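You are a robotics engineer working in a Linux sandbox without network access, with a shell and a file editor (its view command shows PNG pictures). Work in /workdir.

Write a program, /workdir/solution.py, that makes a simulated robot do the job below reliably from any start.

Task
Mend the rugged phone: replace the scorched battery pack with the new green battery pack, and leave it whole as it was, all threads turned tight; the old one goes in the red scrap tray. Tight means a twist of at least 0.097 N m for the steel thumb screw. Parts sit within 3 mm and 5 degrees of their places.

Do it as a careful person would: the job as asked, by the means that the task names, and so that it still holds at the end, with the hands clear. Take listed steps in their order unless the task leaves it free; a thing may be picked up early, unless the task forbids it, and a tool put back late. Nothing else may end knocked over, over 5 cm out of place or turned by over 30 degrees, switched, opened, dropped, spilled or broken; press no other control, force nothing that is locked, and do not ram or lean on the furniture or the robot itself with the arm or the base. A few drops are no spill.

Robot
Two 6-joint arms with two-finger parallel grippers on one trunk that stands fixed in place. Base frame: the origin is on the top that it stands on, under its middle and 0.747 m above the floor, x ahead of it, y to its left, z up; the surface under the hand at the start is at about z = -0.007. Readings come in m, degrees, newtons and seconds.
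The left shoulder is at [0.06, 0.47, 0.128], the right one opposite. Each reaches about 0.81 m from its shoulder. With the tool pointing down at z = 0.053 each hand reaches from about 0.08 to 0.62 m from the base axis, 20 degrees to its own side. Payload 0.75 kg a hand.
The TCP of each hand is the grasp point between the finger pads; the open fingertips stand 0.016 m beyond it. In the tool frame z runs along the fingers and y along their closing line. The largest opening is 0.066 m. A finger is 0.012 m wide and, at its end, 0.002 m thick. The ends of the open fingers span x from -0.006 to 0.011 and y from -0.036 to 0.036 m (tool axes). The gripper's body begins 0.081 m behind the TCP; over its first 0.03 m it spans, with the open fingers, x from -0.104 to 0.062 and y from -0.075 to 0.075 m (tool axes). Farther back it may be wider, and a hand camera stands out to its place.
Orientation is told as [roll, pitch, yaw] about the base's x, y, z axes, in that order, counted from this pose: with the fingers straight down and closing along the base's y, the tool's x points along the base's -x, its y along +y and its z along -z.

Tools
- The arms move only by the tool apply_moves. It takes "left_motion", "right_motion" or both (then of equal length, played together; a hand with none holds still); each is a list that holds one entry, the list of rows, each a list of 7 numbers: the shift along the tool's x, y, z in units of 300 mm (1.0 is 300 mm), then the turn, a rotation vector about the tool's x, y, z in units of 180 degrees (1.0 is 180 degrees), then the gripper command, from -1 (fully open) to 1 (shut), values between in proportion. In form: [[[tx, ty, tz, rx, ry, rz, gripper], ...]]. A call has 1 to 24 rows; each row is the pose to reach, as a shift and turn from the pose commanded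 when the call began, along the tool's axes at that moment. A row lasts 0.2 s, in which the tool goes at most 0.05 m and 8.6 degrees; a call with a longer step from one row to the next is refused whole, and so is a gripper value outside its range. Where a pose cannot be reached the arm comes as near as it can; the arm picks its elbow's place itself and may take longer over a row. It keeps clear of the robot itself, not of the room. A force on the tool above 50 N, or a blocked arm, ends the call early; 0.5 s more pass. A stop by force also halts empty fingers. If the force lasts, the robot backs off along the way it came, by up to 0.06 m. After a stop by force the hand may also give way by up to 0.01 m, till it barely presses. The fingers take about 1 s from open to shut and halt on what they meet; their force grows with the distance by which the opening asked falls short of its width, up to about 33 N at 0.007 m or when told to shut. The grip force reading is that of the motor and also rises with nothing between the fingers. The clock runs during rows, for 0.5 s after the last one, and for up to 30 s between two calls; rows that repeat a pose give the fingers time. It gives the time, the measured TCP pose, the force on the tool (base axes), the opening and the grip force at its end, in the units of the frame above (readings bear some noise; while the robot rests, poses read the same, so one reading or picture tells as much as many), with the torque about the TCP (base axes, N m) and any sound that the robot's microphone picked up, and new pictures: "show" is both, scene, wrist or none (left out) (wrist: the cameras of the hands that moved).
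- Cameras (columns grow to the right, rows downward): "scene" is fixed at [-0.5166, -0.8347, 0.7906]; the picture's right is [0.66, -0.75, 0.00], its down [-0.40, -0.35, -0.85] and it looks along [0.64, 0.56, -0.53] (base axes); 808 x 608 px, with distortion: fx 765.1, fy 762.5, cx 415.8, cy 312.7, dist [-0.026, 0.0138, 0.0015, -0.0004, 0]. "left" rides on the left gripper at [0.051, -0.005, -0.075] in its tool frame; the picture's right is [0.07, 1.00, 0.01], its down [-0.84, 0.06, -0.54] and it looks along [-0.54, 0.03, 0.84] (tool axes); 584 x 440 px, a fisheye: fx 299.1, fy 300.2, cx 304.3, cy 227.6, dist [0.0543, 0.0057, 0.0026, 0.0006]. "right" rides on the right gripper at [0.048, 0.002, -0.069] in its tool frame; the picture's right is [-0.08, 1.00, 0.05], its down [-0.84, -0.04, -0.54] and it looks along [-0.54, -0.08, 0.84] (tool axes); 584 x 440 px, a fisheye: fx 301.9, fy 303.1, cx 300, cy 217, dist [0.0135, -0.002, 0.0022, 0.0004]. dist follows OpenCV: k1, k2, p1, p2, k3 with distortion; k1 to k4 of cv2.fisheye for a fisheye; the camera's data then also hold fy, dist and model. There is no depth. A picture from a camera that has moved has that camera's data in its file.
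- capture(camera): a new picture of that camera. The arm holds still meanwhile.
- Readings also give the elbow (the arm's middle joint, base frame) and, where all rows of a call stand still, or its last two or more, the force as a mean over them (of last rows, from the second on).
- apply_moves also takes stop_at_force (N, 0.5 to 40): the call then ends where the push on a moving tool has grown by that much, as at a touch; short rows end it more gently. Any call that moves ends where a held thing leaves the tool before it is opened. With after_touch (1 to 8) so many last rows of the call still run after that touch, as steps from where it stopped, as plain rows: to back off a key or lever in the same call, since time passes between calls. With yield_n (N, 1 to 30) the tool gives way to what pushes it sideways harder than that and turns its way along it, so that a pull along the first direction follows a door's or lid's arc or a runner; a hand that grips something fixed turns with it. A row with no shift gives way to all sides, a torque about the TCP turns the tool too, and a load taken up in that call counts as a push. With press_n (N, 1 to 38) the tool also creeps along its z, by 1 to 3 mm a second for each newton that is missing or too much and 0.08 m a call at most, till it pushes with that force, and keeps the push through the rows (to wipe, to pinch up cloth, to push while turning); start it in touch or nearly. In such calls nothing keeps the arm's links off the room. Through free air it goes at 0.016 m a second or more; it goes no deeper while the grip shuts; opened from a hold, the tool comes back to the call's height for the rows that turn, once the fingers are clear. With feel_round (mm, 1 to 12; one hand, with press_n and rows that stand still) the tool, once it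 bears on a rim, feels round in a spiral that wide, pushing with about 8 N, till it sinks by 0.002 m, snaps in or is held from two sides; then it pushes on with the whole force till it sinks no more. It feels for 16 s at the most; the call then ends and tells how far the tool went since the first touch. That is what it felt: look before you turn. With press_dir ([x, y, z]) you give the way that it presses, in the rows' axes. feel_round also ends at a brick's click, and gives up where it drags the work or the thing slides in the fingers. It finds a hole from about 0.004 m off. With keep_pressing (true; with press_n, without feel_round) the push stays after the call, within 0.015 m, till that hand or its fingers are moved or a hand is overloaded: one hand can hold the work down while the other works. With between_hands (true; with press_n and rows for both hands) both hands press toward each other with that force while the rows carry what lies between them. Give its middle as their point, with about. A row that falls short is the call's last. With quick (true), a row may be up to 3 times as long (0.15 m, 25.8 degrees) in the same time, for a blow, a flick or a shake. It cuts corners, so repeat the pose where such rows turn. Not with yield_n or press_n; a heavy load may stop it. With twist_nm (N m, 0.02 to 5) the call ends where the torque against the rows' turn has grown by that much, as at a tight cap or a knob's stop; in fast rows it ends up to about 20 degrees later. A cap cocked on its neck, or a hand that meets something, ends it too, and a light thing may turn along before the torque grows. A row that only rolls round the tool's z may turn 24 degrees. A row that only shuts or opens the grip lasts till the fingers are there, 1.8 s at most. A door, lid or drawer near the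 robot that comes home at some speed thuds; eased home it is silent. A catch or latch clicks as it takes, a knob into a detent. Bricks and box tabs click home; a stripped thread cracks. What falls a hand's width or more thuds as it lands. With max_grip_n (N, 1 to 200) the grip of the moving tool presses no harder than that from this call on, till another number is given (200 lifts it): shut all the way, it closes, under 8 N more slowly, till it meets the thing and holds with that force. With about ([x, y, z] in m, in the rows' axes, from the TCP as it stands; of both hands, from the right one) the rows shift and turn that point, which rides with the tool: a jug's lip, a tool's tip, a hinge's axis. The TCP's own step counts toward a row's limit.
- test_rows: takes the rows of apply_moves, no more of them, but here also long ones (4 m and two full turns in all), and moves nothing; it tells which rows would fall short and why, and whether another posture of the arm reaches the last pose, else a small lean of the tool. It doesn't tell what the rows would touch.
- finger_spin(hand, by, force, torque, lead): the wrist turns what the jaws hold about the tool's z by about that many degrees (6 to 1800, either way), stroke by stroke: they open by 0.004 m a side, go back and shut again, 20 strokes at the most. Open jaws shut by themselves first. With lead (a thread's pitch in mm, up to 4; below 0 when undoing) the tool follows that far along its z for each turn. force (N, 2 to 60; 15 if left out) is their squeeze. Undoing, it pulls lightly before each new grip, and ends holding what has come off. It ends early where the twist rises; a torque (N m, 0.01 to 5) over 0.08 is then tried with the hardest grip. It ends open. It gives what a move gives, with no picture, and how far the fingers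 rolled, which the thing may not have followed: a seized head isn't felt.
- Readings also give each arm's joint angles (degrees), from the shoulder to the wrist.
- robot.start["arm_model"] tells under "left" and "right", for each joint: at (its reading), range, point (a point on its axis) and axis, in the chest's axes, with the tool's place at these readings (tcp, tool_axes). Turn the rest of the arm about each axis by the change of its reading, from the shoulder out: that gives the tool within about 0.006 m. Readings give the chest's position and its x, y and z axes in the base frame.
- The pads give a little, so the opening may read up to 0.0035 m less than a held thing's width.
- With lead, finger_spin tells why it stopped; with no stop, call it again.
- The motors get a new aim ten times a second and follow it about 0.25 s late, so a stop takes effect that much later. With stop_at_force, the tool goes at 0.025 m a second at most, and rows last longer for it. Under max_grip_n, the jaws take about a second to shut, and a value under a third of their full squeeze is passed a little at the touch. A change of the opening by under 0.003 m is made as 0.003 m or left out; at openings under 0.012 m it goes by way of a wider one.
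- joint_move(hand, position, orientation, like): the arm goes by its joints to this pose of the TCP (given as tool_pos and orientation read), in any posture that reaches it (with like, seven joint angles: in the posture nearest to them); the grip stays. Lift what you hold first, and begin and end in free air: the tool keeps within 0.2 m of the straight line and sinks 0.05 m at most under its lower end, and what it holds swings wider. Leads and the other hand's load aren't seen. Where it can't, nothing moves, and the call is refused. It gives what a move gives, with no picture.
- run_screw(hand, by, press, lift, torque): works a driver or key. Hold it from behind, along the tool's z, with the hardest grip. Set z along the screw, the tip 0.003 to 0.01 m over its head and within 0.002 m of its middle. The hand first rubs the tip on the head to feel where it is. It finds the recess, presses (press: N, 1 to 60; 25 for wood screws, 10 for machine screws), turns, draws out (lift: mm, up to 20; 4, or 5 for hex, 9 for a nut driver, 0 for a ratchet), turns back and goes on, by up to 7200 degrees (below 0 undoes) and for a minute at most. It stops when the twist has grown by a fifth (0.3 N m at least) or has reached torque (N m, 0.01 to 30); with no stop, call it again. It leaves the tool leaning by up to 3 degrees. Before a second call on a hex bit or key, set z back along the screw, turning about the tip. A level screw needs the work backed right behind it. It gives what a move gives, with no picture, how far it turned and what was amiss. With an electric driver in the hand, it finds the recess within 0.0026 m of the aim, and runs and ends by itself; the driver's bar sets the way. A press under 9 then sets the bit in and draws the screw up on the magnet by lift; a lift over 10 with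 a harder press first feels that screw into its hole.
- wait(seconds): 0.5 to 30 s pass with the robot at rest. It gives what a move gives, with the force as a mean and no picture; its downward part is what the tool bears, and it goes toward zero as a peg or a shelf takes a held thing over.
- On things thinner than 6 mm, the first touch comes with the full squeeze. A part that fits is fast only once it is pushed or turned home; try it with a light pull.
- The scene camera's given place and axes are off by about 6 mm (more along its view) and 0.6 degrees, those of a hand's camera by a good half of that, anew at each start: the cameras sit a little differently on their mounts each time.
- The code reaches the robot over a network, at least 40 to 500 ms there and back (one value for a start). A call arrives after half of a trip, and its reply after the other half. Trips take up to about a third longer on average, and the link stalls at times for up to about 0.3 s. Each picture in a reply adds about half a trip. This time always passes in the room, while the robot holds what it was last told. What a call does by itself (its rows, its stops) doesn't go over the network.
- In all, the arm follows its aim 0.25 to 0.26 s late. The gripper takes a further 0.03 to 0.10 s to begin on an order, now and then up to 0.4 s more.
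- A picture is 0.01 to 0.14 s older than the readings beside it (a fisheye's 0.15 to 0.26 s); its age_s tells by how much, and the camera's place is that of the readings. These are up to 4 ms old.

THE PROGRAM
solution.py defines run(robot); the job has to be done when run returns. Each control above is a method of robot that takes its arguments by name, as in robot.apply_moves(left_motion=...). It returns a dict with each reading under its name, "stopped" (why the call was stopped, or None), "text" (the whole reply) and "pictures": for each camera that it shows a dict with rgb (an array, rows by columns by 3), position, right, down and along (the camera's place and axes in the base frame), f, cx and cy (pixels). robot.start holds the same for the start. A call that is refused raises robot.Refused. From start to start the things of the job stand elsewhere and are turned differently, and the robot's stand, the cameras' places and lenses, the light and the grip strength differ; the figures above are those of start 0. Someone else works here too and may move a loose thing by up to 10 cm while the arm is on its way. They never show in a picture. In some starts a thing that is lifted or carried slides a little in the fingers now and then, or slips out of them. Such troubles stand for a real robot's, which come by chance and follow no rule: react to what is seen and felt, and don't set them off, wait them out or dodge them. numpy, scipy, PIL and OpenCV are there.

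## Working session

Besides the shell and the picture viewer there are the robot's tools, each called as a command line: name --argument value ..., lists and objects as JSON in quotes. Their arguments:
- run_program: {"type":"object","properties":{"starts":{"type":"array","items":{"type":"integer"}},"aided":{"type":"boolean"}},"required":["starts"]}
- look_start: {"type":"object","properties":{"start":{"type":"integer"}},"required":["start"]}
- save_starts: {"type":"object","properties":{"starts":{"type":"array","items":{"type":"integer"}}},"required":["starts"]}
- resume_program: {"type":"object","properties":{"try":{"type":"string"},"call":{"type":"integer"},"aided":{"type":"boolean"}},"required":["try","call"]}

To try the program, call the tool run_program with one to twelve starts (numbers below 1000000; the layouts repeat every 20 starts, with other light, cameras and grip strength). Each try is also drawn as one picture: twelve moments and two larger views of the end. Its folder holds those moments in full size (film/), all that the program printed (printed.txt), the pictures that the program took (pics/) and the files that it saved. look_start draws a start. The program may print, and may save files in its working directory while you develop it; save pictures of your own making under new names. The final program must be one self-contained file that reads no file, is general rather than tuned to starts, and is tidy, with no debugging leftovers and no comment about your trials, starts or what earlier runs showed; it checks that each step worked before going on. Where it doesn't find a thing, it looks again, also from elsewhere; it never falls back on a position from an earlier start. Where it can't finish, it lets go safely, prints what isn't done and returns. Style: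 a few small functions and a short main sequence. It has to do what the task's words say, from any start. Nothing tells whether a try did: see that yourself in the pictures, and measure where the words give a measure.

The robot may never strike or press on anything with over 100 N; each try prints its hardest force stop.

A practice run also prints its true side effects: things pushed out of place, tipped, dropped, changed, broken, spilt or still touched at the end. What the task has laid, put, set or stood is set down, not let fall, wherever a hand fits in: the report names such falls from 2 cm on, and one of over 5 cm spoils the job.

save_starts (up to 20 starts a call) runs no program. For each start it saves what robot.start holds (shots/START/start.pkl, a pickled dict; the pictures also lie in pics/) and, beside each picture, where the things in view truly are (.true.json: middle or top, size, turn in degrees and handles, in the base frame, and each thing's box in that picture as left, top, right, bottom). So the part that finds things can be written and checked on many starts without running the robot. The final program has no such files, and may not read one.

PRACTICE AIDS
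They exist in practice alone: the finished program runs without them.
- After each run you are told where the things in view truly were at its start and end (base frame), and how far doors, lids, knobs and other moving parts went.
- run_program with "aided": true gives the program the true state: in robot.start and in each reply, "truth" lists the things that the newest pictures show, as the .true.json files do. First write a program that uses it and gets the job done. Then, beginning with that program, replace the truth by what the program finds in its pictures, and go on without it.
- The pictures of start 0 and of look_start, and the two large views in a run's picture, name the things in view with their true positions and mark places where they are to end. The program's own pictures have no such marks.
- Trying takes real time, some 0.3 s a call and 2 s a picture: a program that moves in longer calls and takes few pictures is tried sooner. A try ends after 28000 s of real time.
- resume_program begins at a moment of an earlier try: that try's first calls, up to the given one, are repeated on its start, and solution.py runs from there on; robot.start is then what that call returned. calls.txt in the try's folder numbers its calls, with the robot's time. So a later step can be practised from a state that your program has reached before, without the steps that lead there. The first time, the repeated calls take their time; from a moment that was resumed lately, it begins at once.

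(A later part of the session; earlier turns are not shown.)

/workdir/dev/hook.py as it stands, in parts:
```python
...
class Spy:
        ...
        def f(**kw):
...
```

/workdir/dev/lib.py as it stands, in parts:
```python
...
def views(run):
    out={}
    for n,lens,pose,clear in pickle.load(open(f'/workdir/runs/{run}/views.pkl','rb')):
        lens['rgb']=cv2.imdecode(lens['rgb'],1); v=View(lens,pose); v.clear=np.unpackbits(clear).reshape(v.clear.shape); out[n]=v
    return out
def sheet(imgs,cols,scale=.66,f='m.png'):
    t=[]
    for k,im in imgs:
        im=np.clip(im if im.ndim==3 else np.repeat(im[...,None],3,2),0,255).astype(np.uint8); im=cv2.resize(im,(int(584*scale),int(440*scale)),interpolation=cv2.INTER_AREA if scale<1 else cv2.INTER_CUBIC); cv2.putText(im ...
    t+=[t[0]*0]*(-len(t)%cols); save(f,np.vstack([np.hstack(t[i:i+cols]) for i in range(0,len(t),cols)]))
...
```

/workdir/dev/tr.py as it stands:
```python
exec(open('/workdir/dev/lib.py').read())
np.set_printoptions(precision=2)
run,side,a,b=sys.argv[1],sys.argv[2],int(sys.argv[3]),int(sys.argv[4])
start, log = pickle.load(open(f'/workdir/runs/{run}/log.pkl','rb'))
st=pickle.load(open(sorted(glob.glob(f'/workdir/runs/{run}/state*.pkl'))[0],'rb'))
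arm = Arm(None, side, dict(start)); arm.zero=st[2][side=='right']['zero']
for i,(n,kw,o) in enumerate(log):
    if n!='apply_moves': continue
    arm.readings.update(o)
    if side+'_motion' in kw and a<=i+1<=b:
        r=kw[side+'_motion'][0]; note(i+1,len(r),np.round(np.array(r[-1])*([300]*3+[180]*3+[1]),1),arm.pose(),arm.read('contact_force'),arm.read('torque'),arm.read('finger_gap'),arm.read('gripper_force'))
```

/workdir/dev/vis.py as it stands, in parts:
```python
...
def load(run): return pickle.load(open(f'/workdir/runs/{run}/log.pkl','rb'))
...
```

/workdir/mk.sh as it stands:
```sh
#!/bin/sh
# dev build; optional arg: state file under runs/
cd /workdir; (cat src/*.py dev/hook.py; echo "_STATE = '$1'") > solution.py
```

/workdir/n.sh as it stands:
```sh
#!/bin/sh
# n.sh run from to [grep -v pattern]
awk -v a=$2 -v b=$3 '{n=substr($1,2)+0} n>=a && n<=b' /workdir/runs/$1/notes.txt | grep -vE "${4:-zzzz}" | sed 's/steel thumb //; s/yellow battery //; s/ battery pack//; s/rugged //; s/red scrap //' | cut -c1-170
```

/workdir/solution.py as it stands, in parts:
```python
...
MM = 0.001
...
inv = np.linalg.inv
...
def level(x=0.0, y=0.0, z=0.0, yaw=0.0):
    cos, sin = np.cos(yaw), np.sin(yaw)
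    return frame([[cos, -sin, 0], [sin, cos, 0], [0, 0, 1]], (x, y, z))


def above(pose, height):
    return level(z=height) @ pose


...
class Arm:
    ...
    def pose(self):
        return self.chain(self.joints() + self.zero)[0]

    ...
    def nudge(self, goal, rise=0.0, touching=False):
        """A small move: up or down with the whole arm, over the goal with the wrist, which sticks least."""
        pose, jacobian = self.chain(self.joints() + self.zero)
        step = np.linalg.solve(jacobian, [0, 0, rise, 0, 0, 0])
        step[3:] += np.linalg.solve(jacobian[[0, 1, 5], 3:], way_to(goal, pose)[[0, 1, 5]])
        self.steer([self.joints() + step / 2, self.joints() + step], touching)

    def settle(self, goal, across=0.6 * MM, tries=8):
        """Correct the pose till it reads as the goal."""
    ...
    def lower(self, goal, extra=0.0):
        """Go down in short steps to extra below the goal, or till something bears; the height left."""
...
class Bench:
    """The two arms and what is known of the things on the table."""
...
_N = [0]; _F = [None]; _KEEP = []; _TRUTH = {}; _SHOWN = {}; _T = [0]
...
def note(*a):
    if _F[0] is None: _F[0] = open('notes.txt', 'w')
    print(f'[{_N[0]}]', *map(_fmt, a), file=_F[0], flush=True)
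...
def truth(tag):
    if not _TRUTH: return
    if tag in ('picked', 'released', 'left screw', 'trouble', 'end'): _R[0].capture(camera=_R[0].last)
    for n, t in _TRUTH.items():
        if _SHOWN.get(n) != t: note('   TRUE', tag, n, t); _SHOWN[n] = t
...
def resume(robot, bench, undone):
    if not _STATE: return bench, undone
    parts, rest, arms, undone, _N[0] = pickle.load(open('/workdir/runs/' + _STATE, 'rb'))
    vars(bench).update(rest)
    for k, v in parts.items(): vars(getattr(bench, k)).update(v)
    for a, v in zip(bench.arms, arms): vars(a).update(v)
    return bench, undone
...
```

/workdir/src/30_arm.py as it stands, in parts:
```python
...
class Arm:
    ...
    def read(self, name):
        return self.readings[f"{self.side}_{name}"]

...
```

View /workdir/pics/m.png

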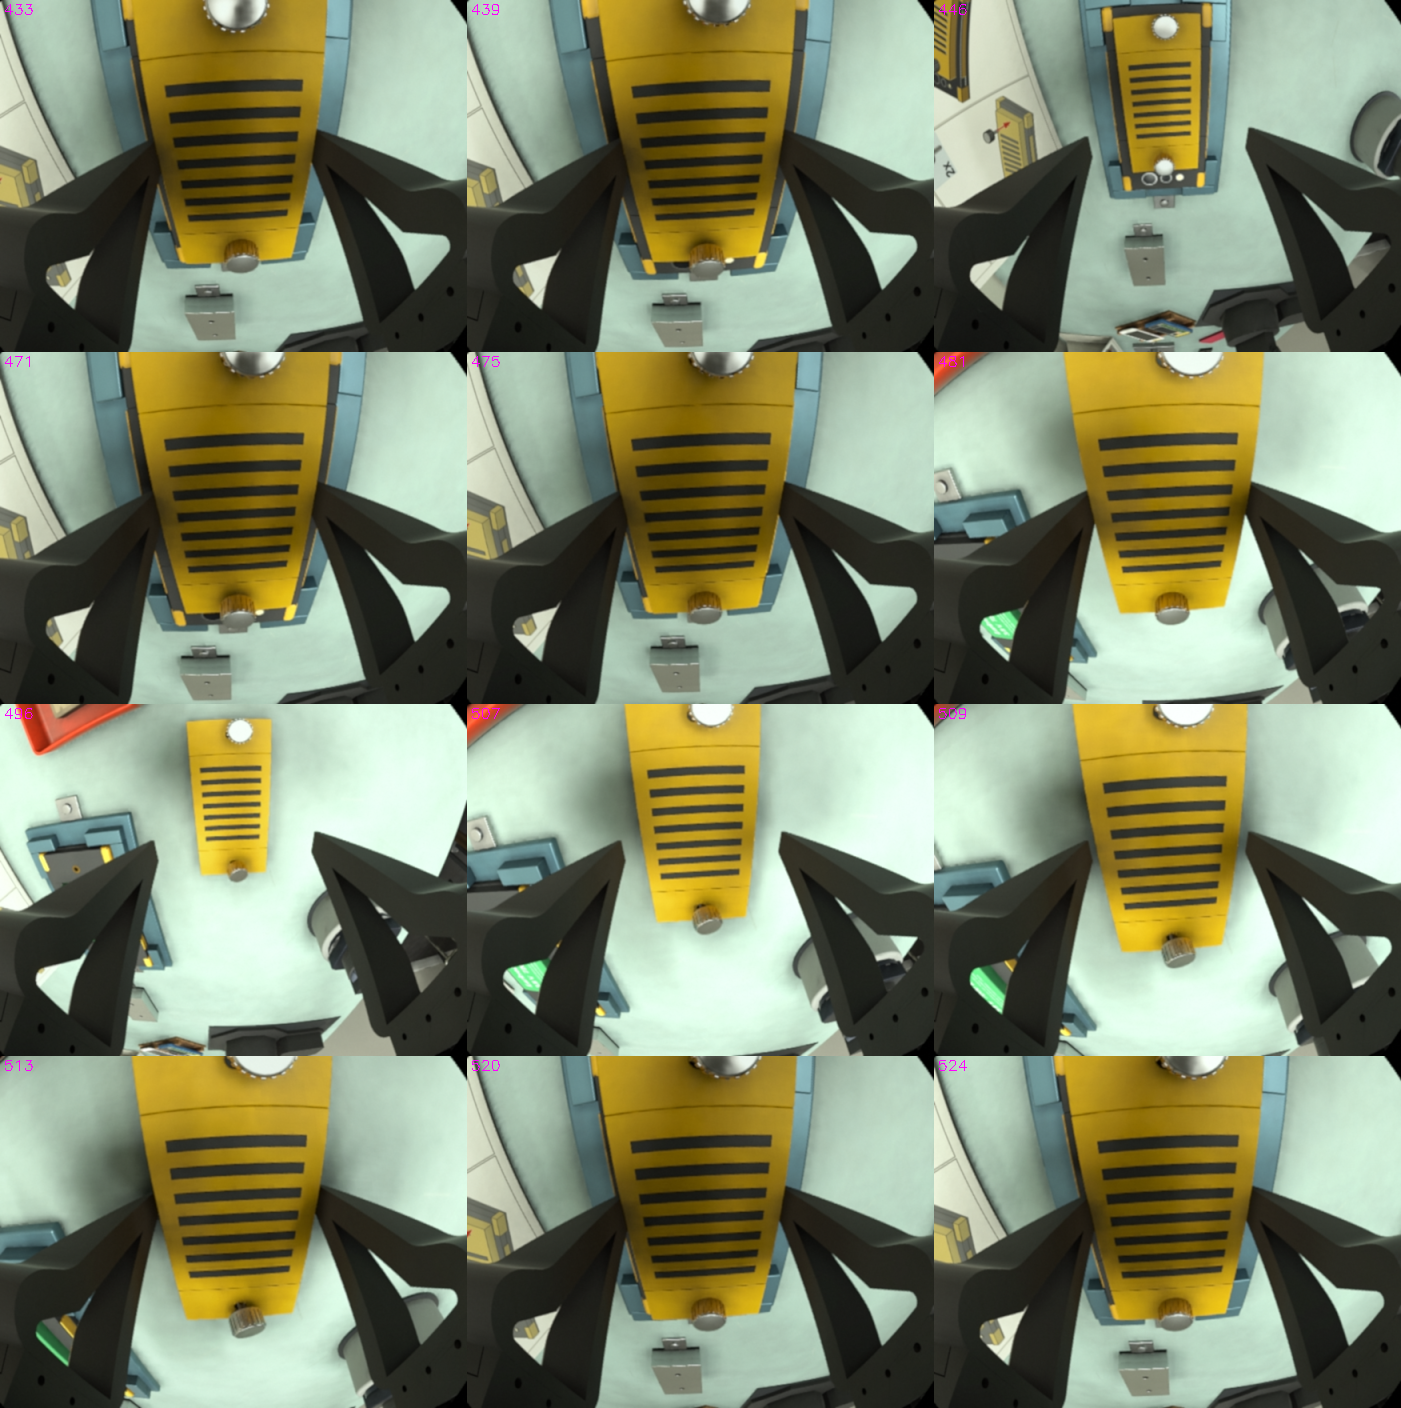

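```bash
cd /workdir && ./n.sh 022_start6 0 443 | grep -E "TRUE.*(screw|cover|phone)|cal |freed|stroke" | awk '!/cal/ || ++n>9'; python dev/tr.py 022_start6 right 424 444
```

```text
[37] cal <299.7 -13.6 32.6|0.0 0.0 95.9> 1.066 [-0.89 -0.11 -0.25  3.6  -0.09  1.73] [ 1.48  0.   -0.   -4.21 -0.61 -5.35] 0.7125
[57] stroke 1 inf <0.7 0.0 0.3|-0.0 0.2 122.4> -0.11 0.0164
[64] stroke 1 inf <1.1 -0.7 2.4|0.2 0.3 122.6> -0.09 0.0164
[69] stroke 1 inf <0.6 -0.3 0.3|0.1 0.3 121.6> -0.11 0.0164
[74] stroke 1 inf <0.5 0.1 -0.6|0.1 0.2 122.0> -0.1 0.0164
[78] stroke 1 inf <0.8 -0.3 -0.3|0.1 0.3 122.8> -0.07 0.0164
[82] stroke 1 inf <0.4 0.3 -0.0|0.1 0.2 122.6> -0.06 0.0161
[86] stroke 1 inf <0.7 -0.1 0.2|0.2 0.3 122.5> -0.1 0.0164
[92] stroke 1 inf <0.5 -0.0 -0.1|0.3 0.4 122.0> -0.07 0.0164
[96] stroke 1 inf <0.7 -0.7 0.1|0.4 0.5 122.7> -0.06 0.0164
[100] stroke 1 inf <0.5 -0.8 0.2|0.4 0.6 122.4> -0.09 0.0164
[104] stroke 1 inf <0.4 -0.3 0.0|0.4 0.5 122.3> -0.11 0.0164
[108] stroke 1 inf <0.3 -0.4 -0.3|0.4 0.5 122.5> -0.07 0.0164
[112] stroke 1 inf <0.4 0.1 -0.1|0.3 0.3 122.8> -0.04 0.0164
[116] stroke 1 inf <0.3 0.2 0.1|0.4 0.3 122.8> -0.09 0.0164
[120] stroke 1 inf <0.4 0.4 0.3|0.4 0.4 122.1> -0.09 0.0164
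[125] stroke 1 inf <-0.2 -0.4 0.3|0.7 0.5 121.4> -0.13 0.0164
[130] stroke 1 inf <0.4 0.5 0.3|0.4 0.4 121.7> -0.05 0.0164
[136] freed -0.11
[140]    TRUE left screw new green [(0.101, 0.222, 0.005, 63.0, 0)]
[140]    TRUE left screw cover [(0.299, -0.01, 0.027, -84.0, 0)]
[140]    TRUE left screw screw [(0.293, 0.046, 0.032, 139.0, 0), (0.305, -0.066, 0.034, -137.0, 0)]
[140]    TRUE left screw tray [(0.294, -0.252, 0.012, -71.0, 0)]
[140]    TRUE left screw phone [(0.298, 0.003, 0.014, -84.0, 0)]
[159] stroke 1 inf <0.0 0.0 0.1|-0.2 -0.2 22.6> -0.07 0.0164
[164] stroke 1 inf <0.0 0.3 0.3|0.0 -0.2 21.8> -0.11 0.0164
[168] stroke 1 inf <0.2 -0.6 0.7|-0.1 -0.3 22.1> -0.12 0.0164
[172] stroke 1 inf <0.5 -0.4 1.0|0.0 -0.4 22.3> -0.15 0.0164
[177] stroke 1 inf <-0.4 -0.3 1.2|0.1 -0.2 21.9> -0.09 0.0164
[182] stroke 1 inf <1.0 -0.4 1.6|0.1 -0.5 21.4> -0.14 0.0164
[187] stroke 1 inf <-0.4 -0.6 1.2|0.2 -0.2 21.3> -0.15 0.0164
[193] stroke 1 inf <0.2 0.2 0.5|0.3 -0.5 21.8> -0.08 0.0164
[197] stroke 1 inf <-0.2 0.3 0.7|0.2 -0.5 22.7> -0.07 0.0164
[201] stroke 1 inf <-1.2 -0.0 0.4|0.2 -0.2 22.9> -0.1 0.0164
[206] stroke 1 inf <0.0 -0.1 0.4|0.0 -0.4 22.3> -0.09 0.0164
[210] stroke 1 inf <-0.3 -0.1 0.6|-0.1 -0.4 22.4> -0.11 0.0164
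[215] stroke 1 inf <1.5 0.9 1.8|0.1 -0.8 21.5> -0.11 0.0164
[220] stroke 1 inf <0.3 0.6 1.3|0.1 -0.5 21.9> -0.07 0.0164
[225] stroke 1 inf <-0.7 -0.4 1.6|0.0 -0.2 21.8> -0.09 0.0164
[231] stroke 1 inf <0.4 0.2 0.7|0.0 -0.2 22.4> -0.04 0.0161
[236] stroke 1 inf <0.3 0.2 -0.5|0.1 -0.1 21.5> -0.06 0.0164
[243] freed -0.46
[247]    TRUE left screw cover [(0.298, -0.01, 0.027, -84.0, 0)]
[247]    TRUE left screw screw [(0.294, 0.046, 0.034, -90.0, 0), (0.305, -0.066, 0.034, -138.0, 0)]
[247]    TRUE left screw phone [(0.298, 0.002, 0.014, -84.0, 0)]
[274]    TRUE picked cover [(0.299, -0.01, 0.042, -84.0, 0)]
[274]    TRUE picked screw [(0.294, 0.047, 0.045, -90.0, 0), (0.305, -0.065, 0.044, -129.0, 0)]
[274]    TRUE picked phone [(0.297, 0.003, 0.014, -84.0, 0)]
[288]    TRUE released cover [(0.159, -0.127, 0.004, -84.0, 0)]
[288]    TRUE released screw [(0.153, -0.072, 0.012, -90.0, 0), (0.166, -0.184, 0.012, -128.0, 0)]
[422]    TRUE picked cover [(0.16, -0.127, 0.016, -84.0, 0)]
[422]    TRUE picked screw [(0.153, -0.072, 0.019, -90.0, 0), (0.165, -0.184, 0.019, -128.0, 0)]
[439]    TRUE lowered cover [(0.299, -0.01, 0.028, -84.0, 1)]
[439]    TRUE lowered screw [(0.293, 0.046, 0.034, -99.0, 0), (0.301, -0.069, 0.035, -124.0, 1)]
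[439]    TRUE lowered phone [(0.297, 0.002, 0.014, -84.0, 0)]
[443]    TRUE released cover [(0.298, -0.009, 0.03, -83.0, 2)]
[443]    TRUE released screw [(0.293, 0.046, 0.034, -99.0, 0), (0.3, -0.069, 0.035, -123.0, 2)]
424 20 [-123.6 -136.9    8.    -1.     0.1   -1.2    1. ] <299.8 -13.3 41.8|0.3 0.4 95.7> [-4.7, -7.7, -1.5] [0.06, 0.0, -0.11] 0.0608 33.1
426 3 [ 3.9  3.5  6.9 -0.5  1.1 -0.3  1. ] <297.9 -15.0 36.7|0.8 0.7 96.1> [0.3, 1.9, 0.8] [-0.09, 0.02, -0.05] 0.0608 32.5
427 2 [ -2.4   1.4 -13.7   1.8  -1.5   0.4   1. ] <301.4 -16.0 38.2|-0.5 0.4 95.8> [6.1, 9.3, -2.1] [-0.03, 0.08, 0.08] 0.0608 32.3
428 3 [-0.9 -0.3  4.  -0.8 -0.  -0.2  1. ] <299.5 -15.6 38.4|-0.1 0.3 95.7> [-1.3, -3.0, -2.6] [0.06, -0.05, 0.03] 0.0608 33
430 3 [-1.9 -0.1 -0.3  0.1 -0.4 -0.2  1. ] <299.9 -13.0 39.7|-0.1 -0.3 95.8> [0.6, 2.1, -0.5] [-0.08, 0.0, -0.09] 0.0608 32.9
431 3 [ 3.2  0.2  6.5 -0.4  1.   0.3  1. ] <300.0 -13.6 39.7|-0.2 -0.1 95.8> [1.0, 1.7, 1.0] [0.02, 0.03, 0.08] 0.0608 33
432 3 [ 0.5  0.6  1.  -0.1  0.2 -0.   1. ] <299.1 -14.7 38.3|0.0 0.0 95.8> [0.2, 0.7, 0.8] [0.03, -0.07, 0.05] 0.0608 33.4
434 3 [ 0.5 -0.5  5.9  0.   0.1 -0.   1. ] <299.2 -14.7 35.0|-0.1 -0.2 95.7> [0.8, 0.5, 2.0] [-0.08, 0.01, 0.01] 0.0608 32.8
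435 3 [ 0.  -0.8  4.5  0.1 -0.1 -0.1  1. ] <299.5 -13.9 30.7|-0.1 -0.2 95.7> [0.3, -0.6, 1.1] [-0.04, 0.0, -0.02] 0.0608 32.7
436 3 [ 0.7 -0.3  4.4  0.   0.2 -0.1  1. ] <300.2 -13.7 27.9|-0.4 -0.3 95.9> [1.1, 1.9, 2.9] [0.12, 0.01, -0.07] 0.0608 32.8
437 3 [ 0.7  0.6  0.8 -0.2  0.2  0.4  1. ] <299.7 -14.8 27.8|-0.3 -0.0 95.9> [-2.1, -3.1, 5.2] [0.01, -0.14, 0.06] 0.0608 32.6
438 3 [ 0.1 -0.1  2.3  0.   0.1 -0.   1. ] <300.2 -14.3 27.0|-0.3 -0.0 95.9> [-1.9, -4.0, 5.1] [0.16, -0.06, 0.06] 0.0608 33.1
440 2 [ 0.  0.  0.  0.  0.  0. -1.] <299.8 -15.0 23.0|-0.1 0.1 95.9> [-0.3, 0.2, 2.2] [-0.04, 0.07, 0.07] 0.066 0.1
441 9 [ -5.3   1.2 -53.2   0.9  -1.8  -0.7  -1. ] <299.9 -15.1 59.2|-0.2 0.3 95.9> [1.0, 1.2, -4.0] [0.1, 0.0, 0.03] 0.066 0
442 2 [ 0.  0.  0.  0.  0.  0. -1.] <300.0 -15.1 59.3|-0.2 0.3 95.9> [1.0, 0.9, -4.4] [0.04, 0.04, 0.04] 0.066 0
444 3 [ -0.5   1.3 -13.1  -0.    0.   -0.1  -1. ] <300.3 -14.8 72.1|-0.2 0.2 95.9> [0.9, 1.5, -3.0] [0.11, -0.01, 0.07] 0.066 0.1
```

```bash
cd /workdir && cat dev/x.py | head -40; cat > dev/x.py <<'E'


def _run(robot):
    _, log = pickle.load(open('/workdir/runs/022_start6/log.pkl', 'rb'))
    for n, kw, o in log[433:441]:
        if n == 'capture': continue
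        r = getattr(robot, n)(**kw)
        note(r['right_tool_pos'], o['right_tool_pos'], r['right_contact_force'], r['text'].split('\n')[-1])
        c = robot.capture(camera='right')
        cv2.imwrite(f'v{_N[0]}.png', c['pictures']['right']['rgb'][..., ::-1])
        truth('x')
E
./mk.sh; cat dev/x.py >> solution.py
```

```text
def nudge(self, goal, mode, touching=False):
    pose, jacobian = self.chain(self.joints() + self.zero)
    miss = np.r_[goal[:3, 3] - pose[:3, 3], six_of(goal @ inv(pose))[3:]]
    step = np.zeros(6)
    if mode == 'all': step = np.linalg.solve(jacobian, miss * [0, 0, 1, 0, 0, 0])
    if mode == 'elbow': step[2] = miss[2] / jacobian[2, 2]
    step[3:] += np.linalg.solve(jacobian[[0, 1, 5], 3:], (GAIN * miss - jacobian @ step)[[0, 1, 5]])
    self.steer([self.joints() + step * s for s in ((0.5, 1) if touching else (1,))], touching)
def settle2(self, goal, mode, across=.6 * MM, tries=10):
    for _ in range(tries):
        pose = self.pose(); miss = np.r_[goal[:3, 3] - pose[:3, 3], six_of(goal @ inv(pose))[3:]]
        if norm(miss[:2]) > 3 * MM or abs(miss[2]) > (1.2 if mode == 'old' else 5) * MM or norm(miss[3:5]) > 1.2 * DEG: self.glide(goal, pace=0.008)
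        elif abs(miss[2]) > 1.2 * MM: nudge(self, goal, mode)
        elif norm(miss[:2]) > across: nudge(self, goal, 'wrist')
        else: return
def _run(robot):
    global GAIN
    bench = Bench(robot)
    for arm, xy in ((bench.right, (.3, -.1)), (bench.left, (.3, .03))):
        head = level(*xy, .06, -arm.sign * 90 * DEG); go(bench, arm, head)
        for mode, GAIN in (('old', 1), ('all', 1), ('elbow', 1), ('elbow', .6)):
            C = []; E = []
            for k in range(12):
                arm.glide(level(*np.random.randn(2) * 2 * MM) @ above(head, .006 if k % 2 else -.006)); n = _N[0]
                settle2(arm, head, mode); C.append(_N[0] - n)
                for s in range(2):
                    g = above(head, (arm.pose() - head)[2, 3] - .0045)
                    arm.glide(g, pace=.002, touching=True) if mode == 'old' else nudge(arm, g, 'all', True)
                    E.append((arm.pose() - g)[:3, 3] / MM)
            E = np.array(E); rms = lambda e: np.sqrt(np.mean(e ** 2))
            note(arm.side, mode, GAIN, 'calls', np.mean(C), 'xy', np.array([rms(norm(E[s::2, :2], axis=1)) for s in (0, 1)]), 'z', np.array([rms(E[s::2, 2]) for s in (0, 1)]))
        arm.glide(above(head, .05))
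```

resume_program --try "022_start6" --call 433 --aided true

```text
start 6: the program ran to its end; ended at 808 s after 15 calls; force stops 0; side effects: none; picture: runs/023_start6/film.png
truly, at the start (base frame, m): new green battery pack middle [0.101, 0.222, 0.005], turned 63.0 degrees; yellow battery cover middle [0.299, -0.01, 0.027], turned -84.0 degrees; steel thumb screw middle [0.293, 0.046, 0.032], turned 139.0 degrees; steel thumb screw middle [0.305, -0.066, 0.031], turned -5.0 degrees; red scrap tray top [0.294, -0.252, 0.002], turned -71.0 degrees; red scrap tray middle [0.294, -0.252, 0.012], turned -71.0 degrees; leaflet middle [0.521, -0.068, 0.124], turned -77.0 degrees; rugged phone middle [0.298, 0.003, 0.014], turned -84.0 degrees; screenless blue phone middle [0.241, 0.522, 0.022], turned -46.0 degrees
truly, at the end (base frame, m): new green battery pack middle [0.298, -0.009, 0.024], turned -84.0 degrees; yellow battery cover middle [0.299, -0.009, 0.028], turned -84.0 degrees; steel thumb screw middle [0.293, 0.046, 0.034], turned -91.0 degrees; steel thumb screw middle [0.3, -0.069, 0.035], turned -124.0 degrees; scorched battery pack middle [0.293, -0.249, 0.008], turned -70.0 degrees; red scrap tray top [0.294, -0.252, 0.002], turned -71.0 degrees; rugged phone middle [0.297, 0.003, 0.014], turned -84.0 degrees; leaflet middle [0.521, -0.068, 0.124], turned -77.0 degrees; screenless blue phone middle [0.241, 0.522, 0.022], turned -46.0 degrees; red scrap tray middle [0.294, -0.252, 0.012], turned -71.0 degrees; ribbed parts rest middle [0.275, 0.555, 0.008], turned -46.0 degrees; new white screen middle [0.306, 0.585, 0.019], turned -46.0 degrees; red press pad middle [0.075, 0.677, 0.003], turned -122.0 degrees
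```

```bash
cd /workdir && ./n.sh 023_start6 0 100 'new green|tray|scorched'; python - <<'E'
exec(open('dev/lib.py').read())
fs=sorted(glob.glob('runs/023_start6/v[0-9]*.png'),key=lambda f:int(re.findall(r'v(\d+)',f)[0]))
V=views('022_start6')
sheet([(k,V[k].rgb[:110,225:371]) for k in (418,425,429,433)]+[(f[-7:],cv2.imread(f)[:110,225:371,::-1]) for f in fs],4,.5)
E
```

```text
[1] [0.2971, -0.0158, 0.0516] [0.2975, -0.0159, 0.0518] [0.8, 1.5, 0.7] chest axes: [[1.0, 0.0, 0.0], [0.0, 1.0, 0.0], [0.0, 0.0, 1.0]]
[2]    TRUE x cover [(0.298, -0.01, 0.036, -84.0, 1)]
[2]    TRUE x screw [(0.291, 0.045, 0.04, -90.0, 1), (0.303, -0.067, 0.039, -128.0, 1)]
[2]    TRUE x phone [(0.297, 0.003, 0.014, -84.0, 0)]
[3] [0.2977, -0.015, 0.0475] [0.2979, -0.0151, 0.0475] [-0.5, 0.2, 1.0] chest axes: [[1.0, 0.0, 0.0], [0.0, 1.0, 0.0], [0.0, 0.0, 1.0]]
[4]    TRUE x cover [(0.298, -0.009, 0.032, -84.0, 0)]
[4]    TRUE x screw [(0.293, 0.046, 0.035, -91.0, 0), (0.3, -0.069, 0.035, -124.0, 1)]
[4]    TRUE x phone [(0.297, 0.002, 0.014, -84.0, 0)]
[5] [0.2988, -0.0155, 0.0445] [0.2986, -0.0151, 0.0446] [-1.0, -0.8, 2.7] chest axes: [[1.0, 0.0, 0.0], [0.0, 1.0, 0.0], [0.0, 0.0, 1.0]]
[6]    TRUE x cover [(0.299, -0.01, 0.029, -84.0, 1)]
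[6]    TRUE x screw [(0.293, 0.046, 0.034, -91.0, 0), (0.302, -0.069, 0.035, -124.0, 1)]
[6]    TRUE x phone [(0.298, 0.002, 0.014, -84.0, 0)]
[7] [0.2982, -0.0147, 0.0442] [0.2981, -0.0161, 0.0445] [0.1, 0.0, 6.1] chest axes: [[1.0, 0.0, 0.0], [0.0, 1.0, 0.0], [0.0, 0.0, 1.0]]
[8]    TRUE x cover [(0.299, -0.009, 0.029, -84.0, 1)]
[8]    TRUE x screw [(0.293, 0.046, 0.034, -91.0, 0), (0.301, -0.068, 0.035, -124.0, 1)]
[8]    TRUE x phone [(0.297, 0.002, 0.014, -84.0, 0)]
[9] [0.2981, -0.0145, 0.0432] [0.2986, -0.0156, 0.0437] [-0.9, -3.2, 5.8] chest axes: [[1.0, 0.0, 0.0001], [0.0, 1.0, 0.0], [-0.0001, 0.0, 1.0]]
[10]    TRUE x cover [(0.299, -0.009, 0.028, -84.0, 1)]
[10]    TRUE x screw [(0.293, 0.046, 0.034, -91.0, 0), (0.3, -0.069, 0.035, -124.0, 0)]
[10]    TRUE x phone [(0.297, 0.003, 0.014, -84.0, 0)]
[11] [0.2979, -0.0158, 0.0404] [0.2982, -0.0162, 0.0398] [0.4, 1.1, 2.6] chest axes: [[1.0, 0.0, 0.0], [0.0, 1.0, 0.0], [0.0, 0.0, 1.0]]
[12]    TRUE x cover [(0.299, -0.009, 0.028, -84.0, 0)]
[13] [0.2985, -0.0153, 0.0765] [0.2979, -0.0161, 0.0759] [1.2, -0.4, -4.4] chest axes: [[1.0, 0.0, 0.0], [0.0, 1.0, 0.0], [0.0, 0.0, 1.0]]
```

View /workdir/pics/m.png

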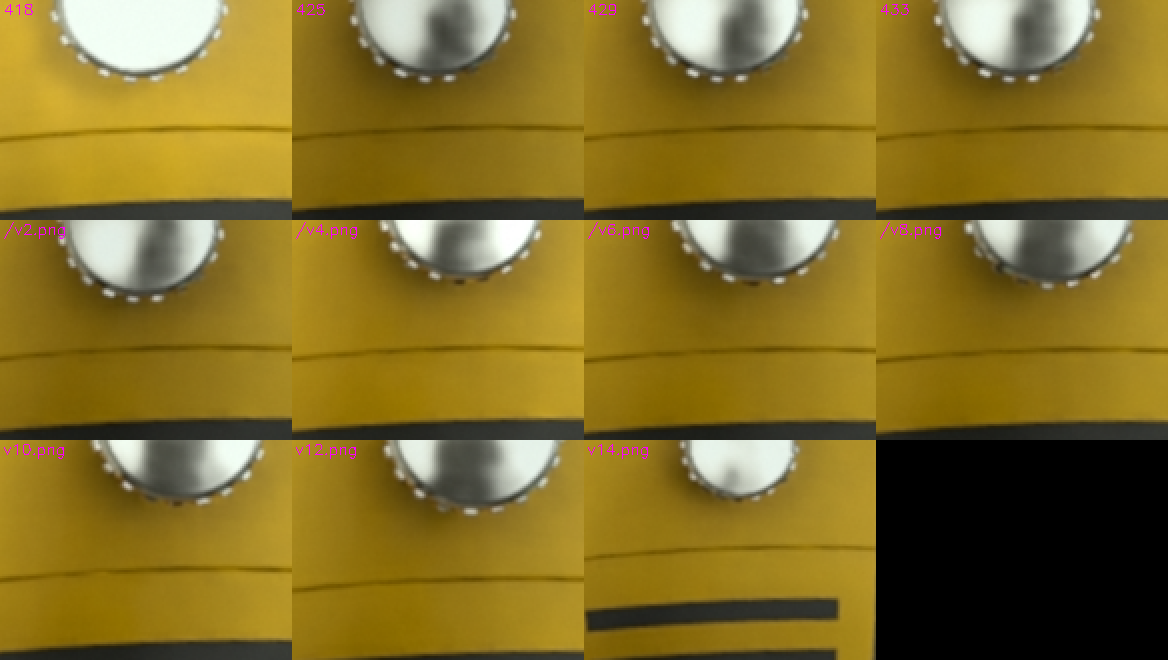

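```bash
cd /workdir && cat > dev/x.py <<'E'


def _run(robot):
    bench = Bench(robot); bench, _ = resume(robot, bench, [])
    arm = bench.right; arm.opening = 0; arm.lead = np.zeros(6)
    goal = arm.pose()
    for k in range(14):
        arm.nudge(goal, -1.0 * MM, touching=False)
        c = robot.capture(camera='right')
        cv2.imwrite(f'v{_N[0]}.png', c['pictures']['right']['rgb'][..., ::-1])
        note(inv(goal) @ arm.pose(), arm.read('contact_force'))
        truth('x')
        if (goal - arm.pose())[2, 3] > 0.0105: break
E
./mk.sh 022_start6/state384.pkl; cat dev/x.py >> solution.py; ./n.sh 018_start9 225 330 | grep -E "TRUE.*(screw|cover|phone)|freed|lift|TROUB|TEXT" | cut -c1-130
```

```text
[238]    TRUE left screw cover [(0.359, 0.06, 0.023, -83.0, 0)]
[238]    TRUE left screw screw [(0.353, 0.11, 0.03, 143.0, 0), (0.365, 0.011, 0.03, 15.0, 0)]
[238]    TRUE left screw phone [(0.358, 0.071, 0.011, -83.0, 0)]
[260] lift 0.009406 [2.04 5.55] 0.92
[268]    TRUE released cover [(0.36, 0.059, 0.023, -83.0, 0)]
[268]    TRUE released screw [(0.35, 0.11, 0.03, 167.0, 0), (0.365, 0.01, 0.03, 14.0, 0)]
[268]    TRUE released phone [(0.357, 0.071, 0.011, -83.0, 0)]
[291] TEXT ['stopped in row 7 (left hand): the force on the tool passed its limit at 50 N (the readings are from after the stop); 
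[291] TROUBLE stopped in row 7 (left hand): the force on the tool passed its limit at 50 N (the readings are from after the stop);
[292]    TRUE trouble cover [(0.36, 0.059, 0.023, -84.0, 0)]
[292]    TRUE trouble screw [(0.351, 0.11, 0.03, 167.0, 0), (0.365, 0.01, 0.03, 11.0, 0)]
[292]    TRUE trouble phone [(0.358, 0.07, 0.011, -83.0, 0)]
[324] lift 0.008326 [1.42 4.59] 0.9592
```

resume_program --try "022_start6" --call 433 --aided true

```text
start 6: the program ran to its end; ended at 819 s after 28 calls; force stops 0; side effects: mend cover is still touched; picture: runs/024_start6/film.png
truly, at the start (base frame, m): new green battery pack middle [0.101, 0.222, 0.005], turned 63.0 degrees; yellow battery cover middle [0.299, -0.01, 0.027], turned -84.0 degrees; steel thumb screw middle [0.293, 0.046, 0.032], turned 139.0 degrees; steel thumb screw middle [0.305, -0.066, 0.031], turned -5.0 degrees; red scrap tray top [0.294, -0.252, 0.002], turned -71.0 degrees; red scrap tray middle [0.294, -0.252, 0.012], turned -71.0 degrees; leaflet middle [0.521, -0.068, 0.124], turned -77.0 degrees; rugged phone middle [0.298, 0.003, 0.014], turned -84.0 degrees; screenless blue phone middle [0.241, 0.522, 0.022], turned -46.0 degrees
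truly, at the end (base frame, m): yellow battery cover middle [0.298, -0.01, 0.028], turned -84.0 degrees; steel thumb screw middle [0.293, 0.046, 0.034], turned -93.0 degrees; steel thumb screw middle [0.304, -0.066, 0.034], turned -150.0 degrees; scorched battery pack middle [0.293, -0.249, 0.008], turned -70.0 degrees; red scrap tray top [0.294, -0.252, 0.002], turned -71.0 degrees; rugged phone middle [0.297, 0.002, 0.014], turned -84.0 degrees; leaflet middle [0.521, -0.068, 0.124], turned -77.0 degrees; screenless blue phone middle [0.241, 0.522, 0.022], turned -46.0 degrees; red scrap tray middle [0.294, -0.252, 0.012], turned -71.0 degrees; ribbed parts rest middle [0.275, 0.555, 0.008], turned -46.0 degrees; new white screen middle [0.306, 0.585, 0.019], turned -46.0 degrees; red press pad middle [0.075, 0.677, 0.003], turned -122.0 degrees
```

```bash
cd /workdir && ./n.sh 024_start6 0 1000 'new green|tray|scorched|phone'
```

```text
[386] <-1.0 0.4 -2.7|0.1 0.4 -0.0> [0.4, -0.6, 1.1]
[386]    TRUE x cover [(0.298, -0.011, 0.037, -84.0, 1)]
[386]    TRUE x screw [(0.291, 0.044, 0.04, -90.0, 1), (0.303, -0.068, 0.04, -128.0, 1)]
[388] <-0.8 0.2 -5.2|0.3 0.5 0.0> [0.1, -0.5, 0.4]
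[388]    TRUE x cover [(0.298, -0.011, 0.034, -84.0, 1)]
[388]    TRUE x screw [(0.291, 0.044, 0.037, -90.0, 1), (0.303, -0.068, 0.038, -128.0, 1)]
[390] <-0.1 0.7 -9.2|0.5 0.5 -0.1> [-2.4, -2.7, -0.2]
[390]    TRUE x cover [(0.298, -0.009, 0.03, -84.0, 1)]
[390]    TRUE x screw [(0.293, 0.046, 0.034, -93.0, 0), (0.304, -0.066, 0.034, -150.0, 0)]
[392] <1.2 -0.3 -9.2|0.2 0.2 -0.0> [-0.2, -1.4, -0.3]
[394] <-0.0 -0.3 -9.3|0.2 0.5 0.0> [-2.5, -6.2, 0.5]
[394]    TRUE x cover [(0.298, -0.011, 0.03, -84.0, 1)]
[396] <1.0 -1.1 -9.2|0.0 0.1 -0.0> [0.9, -0.6, 1.2]
[396]    TRUE x cover [(0.299, -0.009, 0.03, -84.0, 0)]
[398] <0.8 -1.0 -9.6|0.0 0.2 -0.0> [1.4, 3.1, 1.1]
[400] <-0.3 0.8 -9.9|0.5 0.4 -0.0> [0.2, -2.8, 0.7]
[400]    TRUE x cover [(0.298, -0.011, 0.03, -84.0, 1)]
[402] <-0.3 0.8 -9.9|0.5 0.4 -0.0> [-0.1, -2.2, 0.2]
[404] <1.4 -1.5 -9.8|-0.1 0.1 -0.0> [0.1, 1.3, 2.0]
[404]    TRUE x cover [(0.299, -0.009, 0.03, -84.0, 0)]
[406] <-0.4 0.5 -10.4|0.4 0.5 -0.0> [-0.3, -0.2, 0.6]
[406]    TRUE x cover [(0.298, -0.011, 0.029, -84.0, 1)]
[408] <-0.4 0.5 -10.4|0.4 0.5 -0.0> [-0.4, -0.4, 0.3]
[410] <0.5 0.3 -11.8|0.2 0.2 -0.0> [0.9, 2.8, 2.1]
[410]    TRUE x cover [(0.298, -0.01, 0.028, -84.0, 1)]
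```

```bash
cd /workdir && for r in 022_start4 022_start11; do echo == $r; ./n.sh $r 40 345 | grep -E "TRUE.*(screw \[|cover|phone)|freed|lift|TROUB|TEXT|stroke" | sed 's/<[^>]*|[^>]*>//' | cut -c1-130 | awk '/stroke/{printf "%s:%s ", $4, $5; next} {print}'; done
```

```text
== 022_start4
inf:-0.03 inf:-0.1 inf:-0.1 inf:-0.08 inf:-0.12 inf:-0.08 inf:-0.01 inf:-0.11 inf:-0.01 inf:-0.07 inf:-0.1 inf:-0.04 inf:-0.07 inf:-0.05 inf:-0.05 inf:-0.04 inf:0 [138] freed -0.47
[142]    TRUE left screw cover [(0.331, -0.151, 0.023, -91.0, 0)]
[142]    TRUE left screw screw [(0.332, -0.101, 0.026, -86.0, 0), (0.33, -0.201, 0.029, 50.0, 0)]
[142]    TRUE left screw phone [(0.331, -0.14, 0.011, -91.0, 0)]
inf:-0.11 inf:-0.06 inf:-0.07 inf:-0.08 inf:-0.11 inf:-0.07 inf:-0.1 inf:-0.04 inf:-0.04 inf:-0.04 inf:-0.02 inf:-0.07 inf:-0.04 inf:-0.12 inf:-0.04 inf:-0.06 inf:-0.07 [251] TEXT ['stopped in row 9 (right hand): the held thing left the tool; the commanded pose is now the measured one'] F 3.259
[251] TROUBLE stopped in row 9 (right hand): the held thing left the tool; the commanded pose is now the measured one
[252]    TRUE trouble cover [(0.331, -0.151, 0.023, -92.0, 0)]
[252]    TRUE trouble screw [(0.332, -0.101, 0.029, 10.0, 0), (0.33, -0.201, 0.029, 50.0, 0)]
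inf:-0.07 inf:-0.09 inf:-0.08 inf:-0.07 inf:-0.04 inf:-0.07 inf:-0.03 inf:-0.05 inf:-0.1 inf:-0.07 inf:-0.03 inf:-0.06 inf:-0.05 inf:-0.03 inf:-0.04 inf:-0.09 inf:-0.07 [345] freed -0.07
== 022_start11
inf:-0.08 inf:-0.08 inf:-0.1 inf:-0.1 inf:-0.04 inf:-0.07 inf:-0.07 inf:-0.09 inf:-0.1 inf:-0.03 inf:-0.08 inf:-0.07 inf:-0.08 inf:-0.03 inf:-0.04 inf:-0.06 inf:-0.04 [147] freed -0.36
[151]    TRUE left screw cover [(0.243, -0.007, 0.027, -95.0, 0)]
[151]    TRUE left screw screw [(0.247, 0.047, 0.03, -95.0, 0), (0.238, -0.06, 0.034, 65.0, 0)]
[151]    TRUE left screw phone [(0.244, 0.006, 0.014, -95.0, 0)]
inf:-0.06 inf:-0.1 inf:-0.06 inf:-0.06 inf:-0.09 inf:-0.11 inf:-0.12 inf:-0.12 inf:-0.1 inf:-0.1 inf:-0.11 inf:-0.1 inf:-0.03 inf:-0.02 inf:-0.04 inf:-0.1 inf:-0.05 [258] freed -0.09
[262]    TRUE left screw cover [(0.243, -0.006, 0.027, -95.0, 0)]
[262]    TRUE left screw screw [(0.247, 0.047, 0.034, 133.0, 0), (0.238, -0.06, 0.034, 65.0, 0)]
[287] lift 0.008187 [1.43 4.53]
[295]    TRUE released cover [(0.244, -0.005, 0.027, -95.0, 0)]
[295]    TRUE released screw [(0.247, 0.048, 0.034, 131.0, 0), (0.238, -0.059, 0.034, 64.0, 0)]
[295]    TRUE released phone [(0.243, 0.006, 0.014, -95.0, 0)]
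14.13:-0.34 15.03:-0.31 [323] freed -0.08
[327]    TRUE left screw cover [(0.244, -0.006, 0.027, -95.0, 0)]
[327]    TRUE left screw screw [(0.247, 0.047, 0.034, 131.0, 0), (0.238, -0.06, 0.034, 105.0, 0)]
[327]    TRUE left screw phone [(0.244, 0.006, 0.014, -95.0, 0)]
inf:-0.11 
```

```bash
cd /workdir && cat >> dev/hook.py <<'E'
def rel(robot, cam=None):
    c = robot.capture(camera=cam or robot.last)
    cov = _TRUTH['yellow battery cover'][0]; ph = _TRUTH['rugged phone'][0]
    S = sorted(_TRUTH['steel thumb screw'], key=lambda s: s[1])
    return 'cov %d %d %d y%d t%d ph %d %d %d t%d | ' % (*np.round(np.array(cov[:3]) * 1000), *cov[3:], *np.round(np.array(ph[:3]) * 1000), ph[4]) + ' | '.join('%d %d %d y%d t%d' % (*np.round(np.array(s[:3]) * 1000), *s[3:]) for s in S)
E
cat > dev/x.py <<'E'


def _run(robot):
    bench = Bench(robot); bench, _ = resume(robot, bench, [])
    arm = bench.right; arm.opening = 0; arm.lead = np.zeros(6)
    top = arm.pose(); rng = np.random.default_rng(1)
    for k in range(14):
        goal = level(*rng.uniform(-.7, .7, 2) * MM) @ top
        arm.settle(goal, tries=3)
        note('up  ', rel(robot))
        arm.lower(above(goal, -0.011))
        note('down', rel(robot), arm.read('contact_force'))
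        arm.nudge(goal, 6 * MM); arm.nudge(goal, (top - arm.pose())[2, 3])
E
./mk.sh 022_start6/state384.pkl; cat dev/x.py >> solution.py
```

```text
(no output)
```

resume_program --try "022_start6" --call 433 --aided true

```text
start 6: the program ran to its end; ended at 958 s after 142 calls; force stops 0; side effects: mend cover is still touched; picture: runs/025_start6/film.png
truly, at the start (base frame, m): new green battery pack middle [0.101, 0.222, 0.005], turned 63.0 degrees; yellow battery cover middle [0.299, -0.01, 0.027], turned -84.0 degrees; steel thumb screw middle [0.293, 0.046, 0.032], turned 139.0 degrees; steel thumb screw middle [0.305, -0.066, 0.031], turned -5.0 degrees; red scrap tray top [0.294, -0.252, 0.002], turned -71.0 degrees; red scrap tray middle [0.294, -0.252, 0.012], turned -71.0 degrees; leaflet middle [0.521, -0.068, 0.124], turned -77.0 degrees; rugged phone middle [0.298, 0.003, 0.014], turned -84.0 degrees; screenless blue phone middle [0.241, 0.522, 0.022], turned -46.0 degrees
truly, at the end (base frame, m): yellow battery cover middle [0.298, -0.011, 0.034], turned -84.0 degrees; steel thumb screw middle [0.292, 0.046, 0.036], turned -69.0 degrees; steel thumb screw middle [0.304, -0.066, 0.038], turned -123.0 degrees; scorched battery pack middle [0.293, -0.249, 0.008], turned -70.0 degrees; red scrap tray top [0.294, -0.252, 0.002], turned -71.0 degrees; rugged phone middle [0.297, 0.002, 0.017], turned -84.0 degrees; leaflet middle [0.521, -0.068, 0.124], turned -77.0 degrees; screenless blue phone middle [0.241, 0.522, 0.022], turned -46.0 degrees; red scrap tray middle [0.294, -0.252, 0.012], turned -71.0 degrees; ribbed parts rest middle [0.275, 0.555, 0.008], turned -46.0 degrees; new white screen middle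 [0.306, 0.585, 0.019], turned -46.0 degrees; red press pad middle [0.075, 0.677, 0.003], turned -122.0 degrees
```

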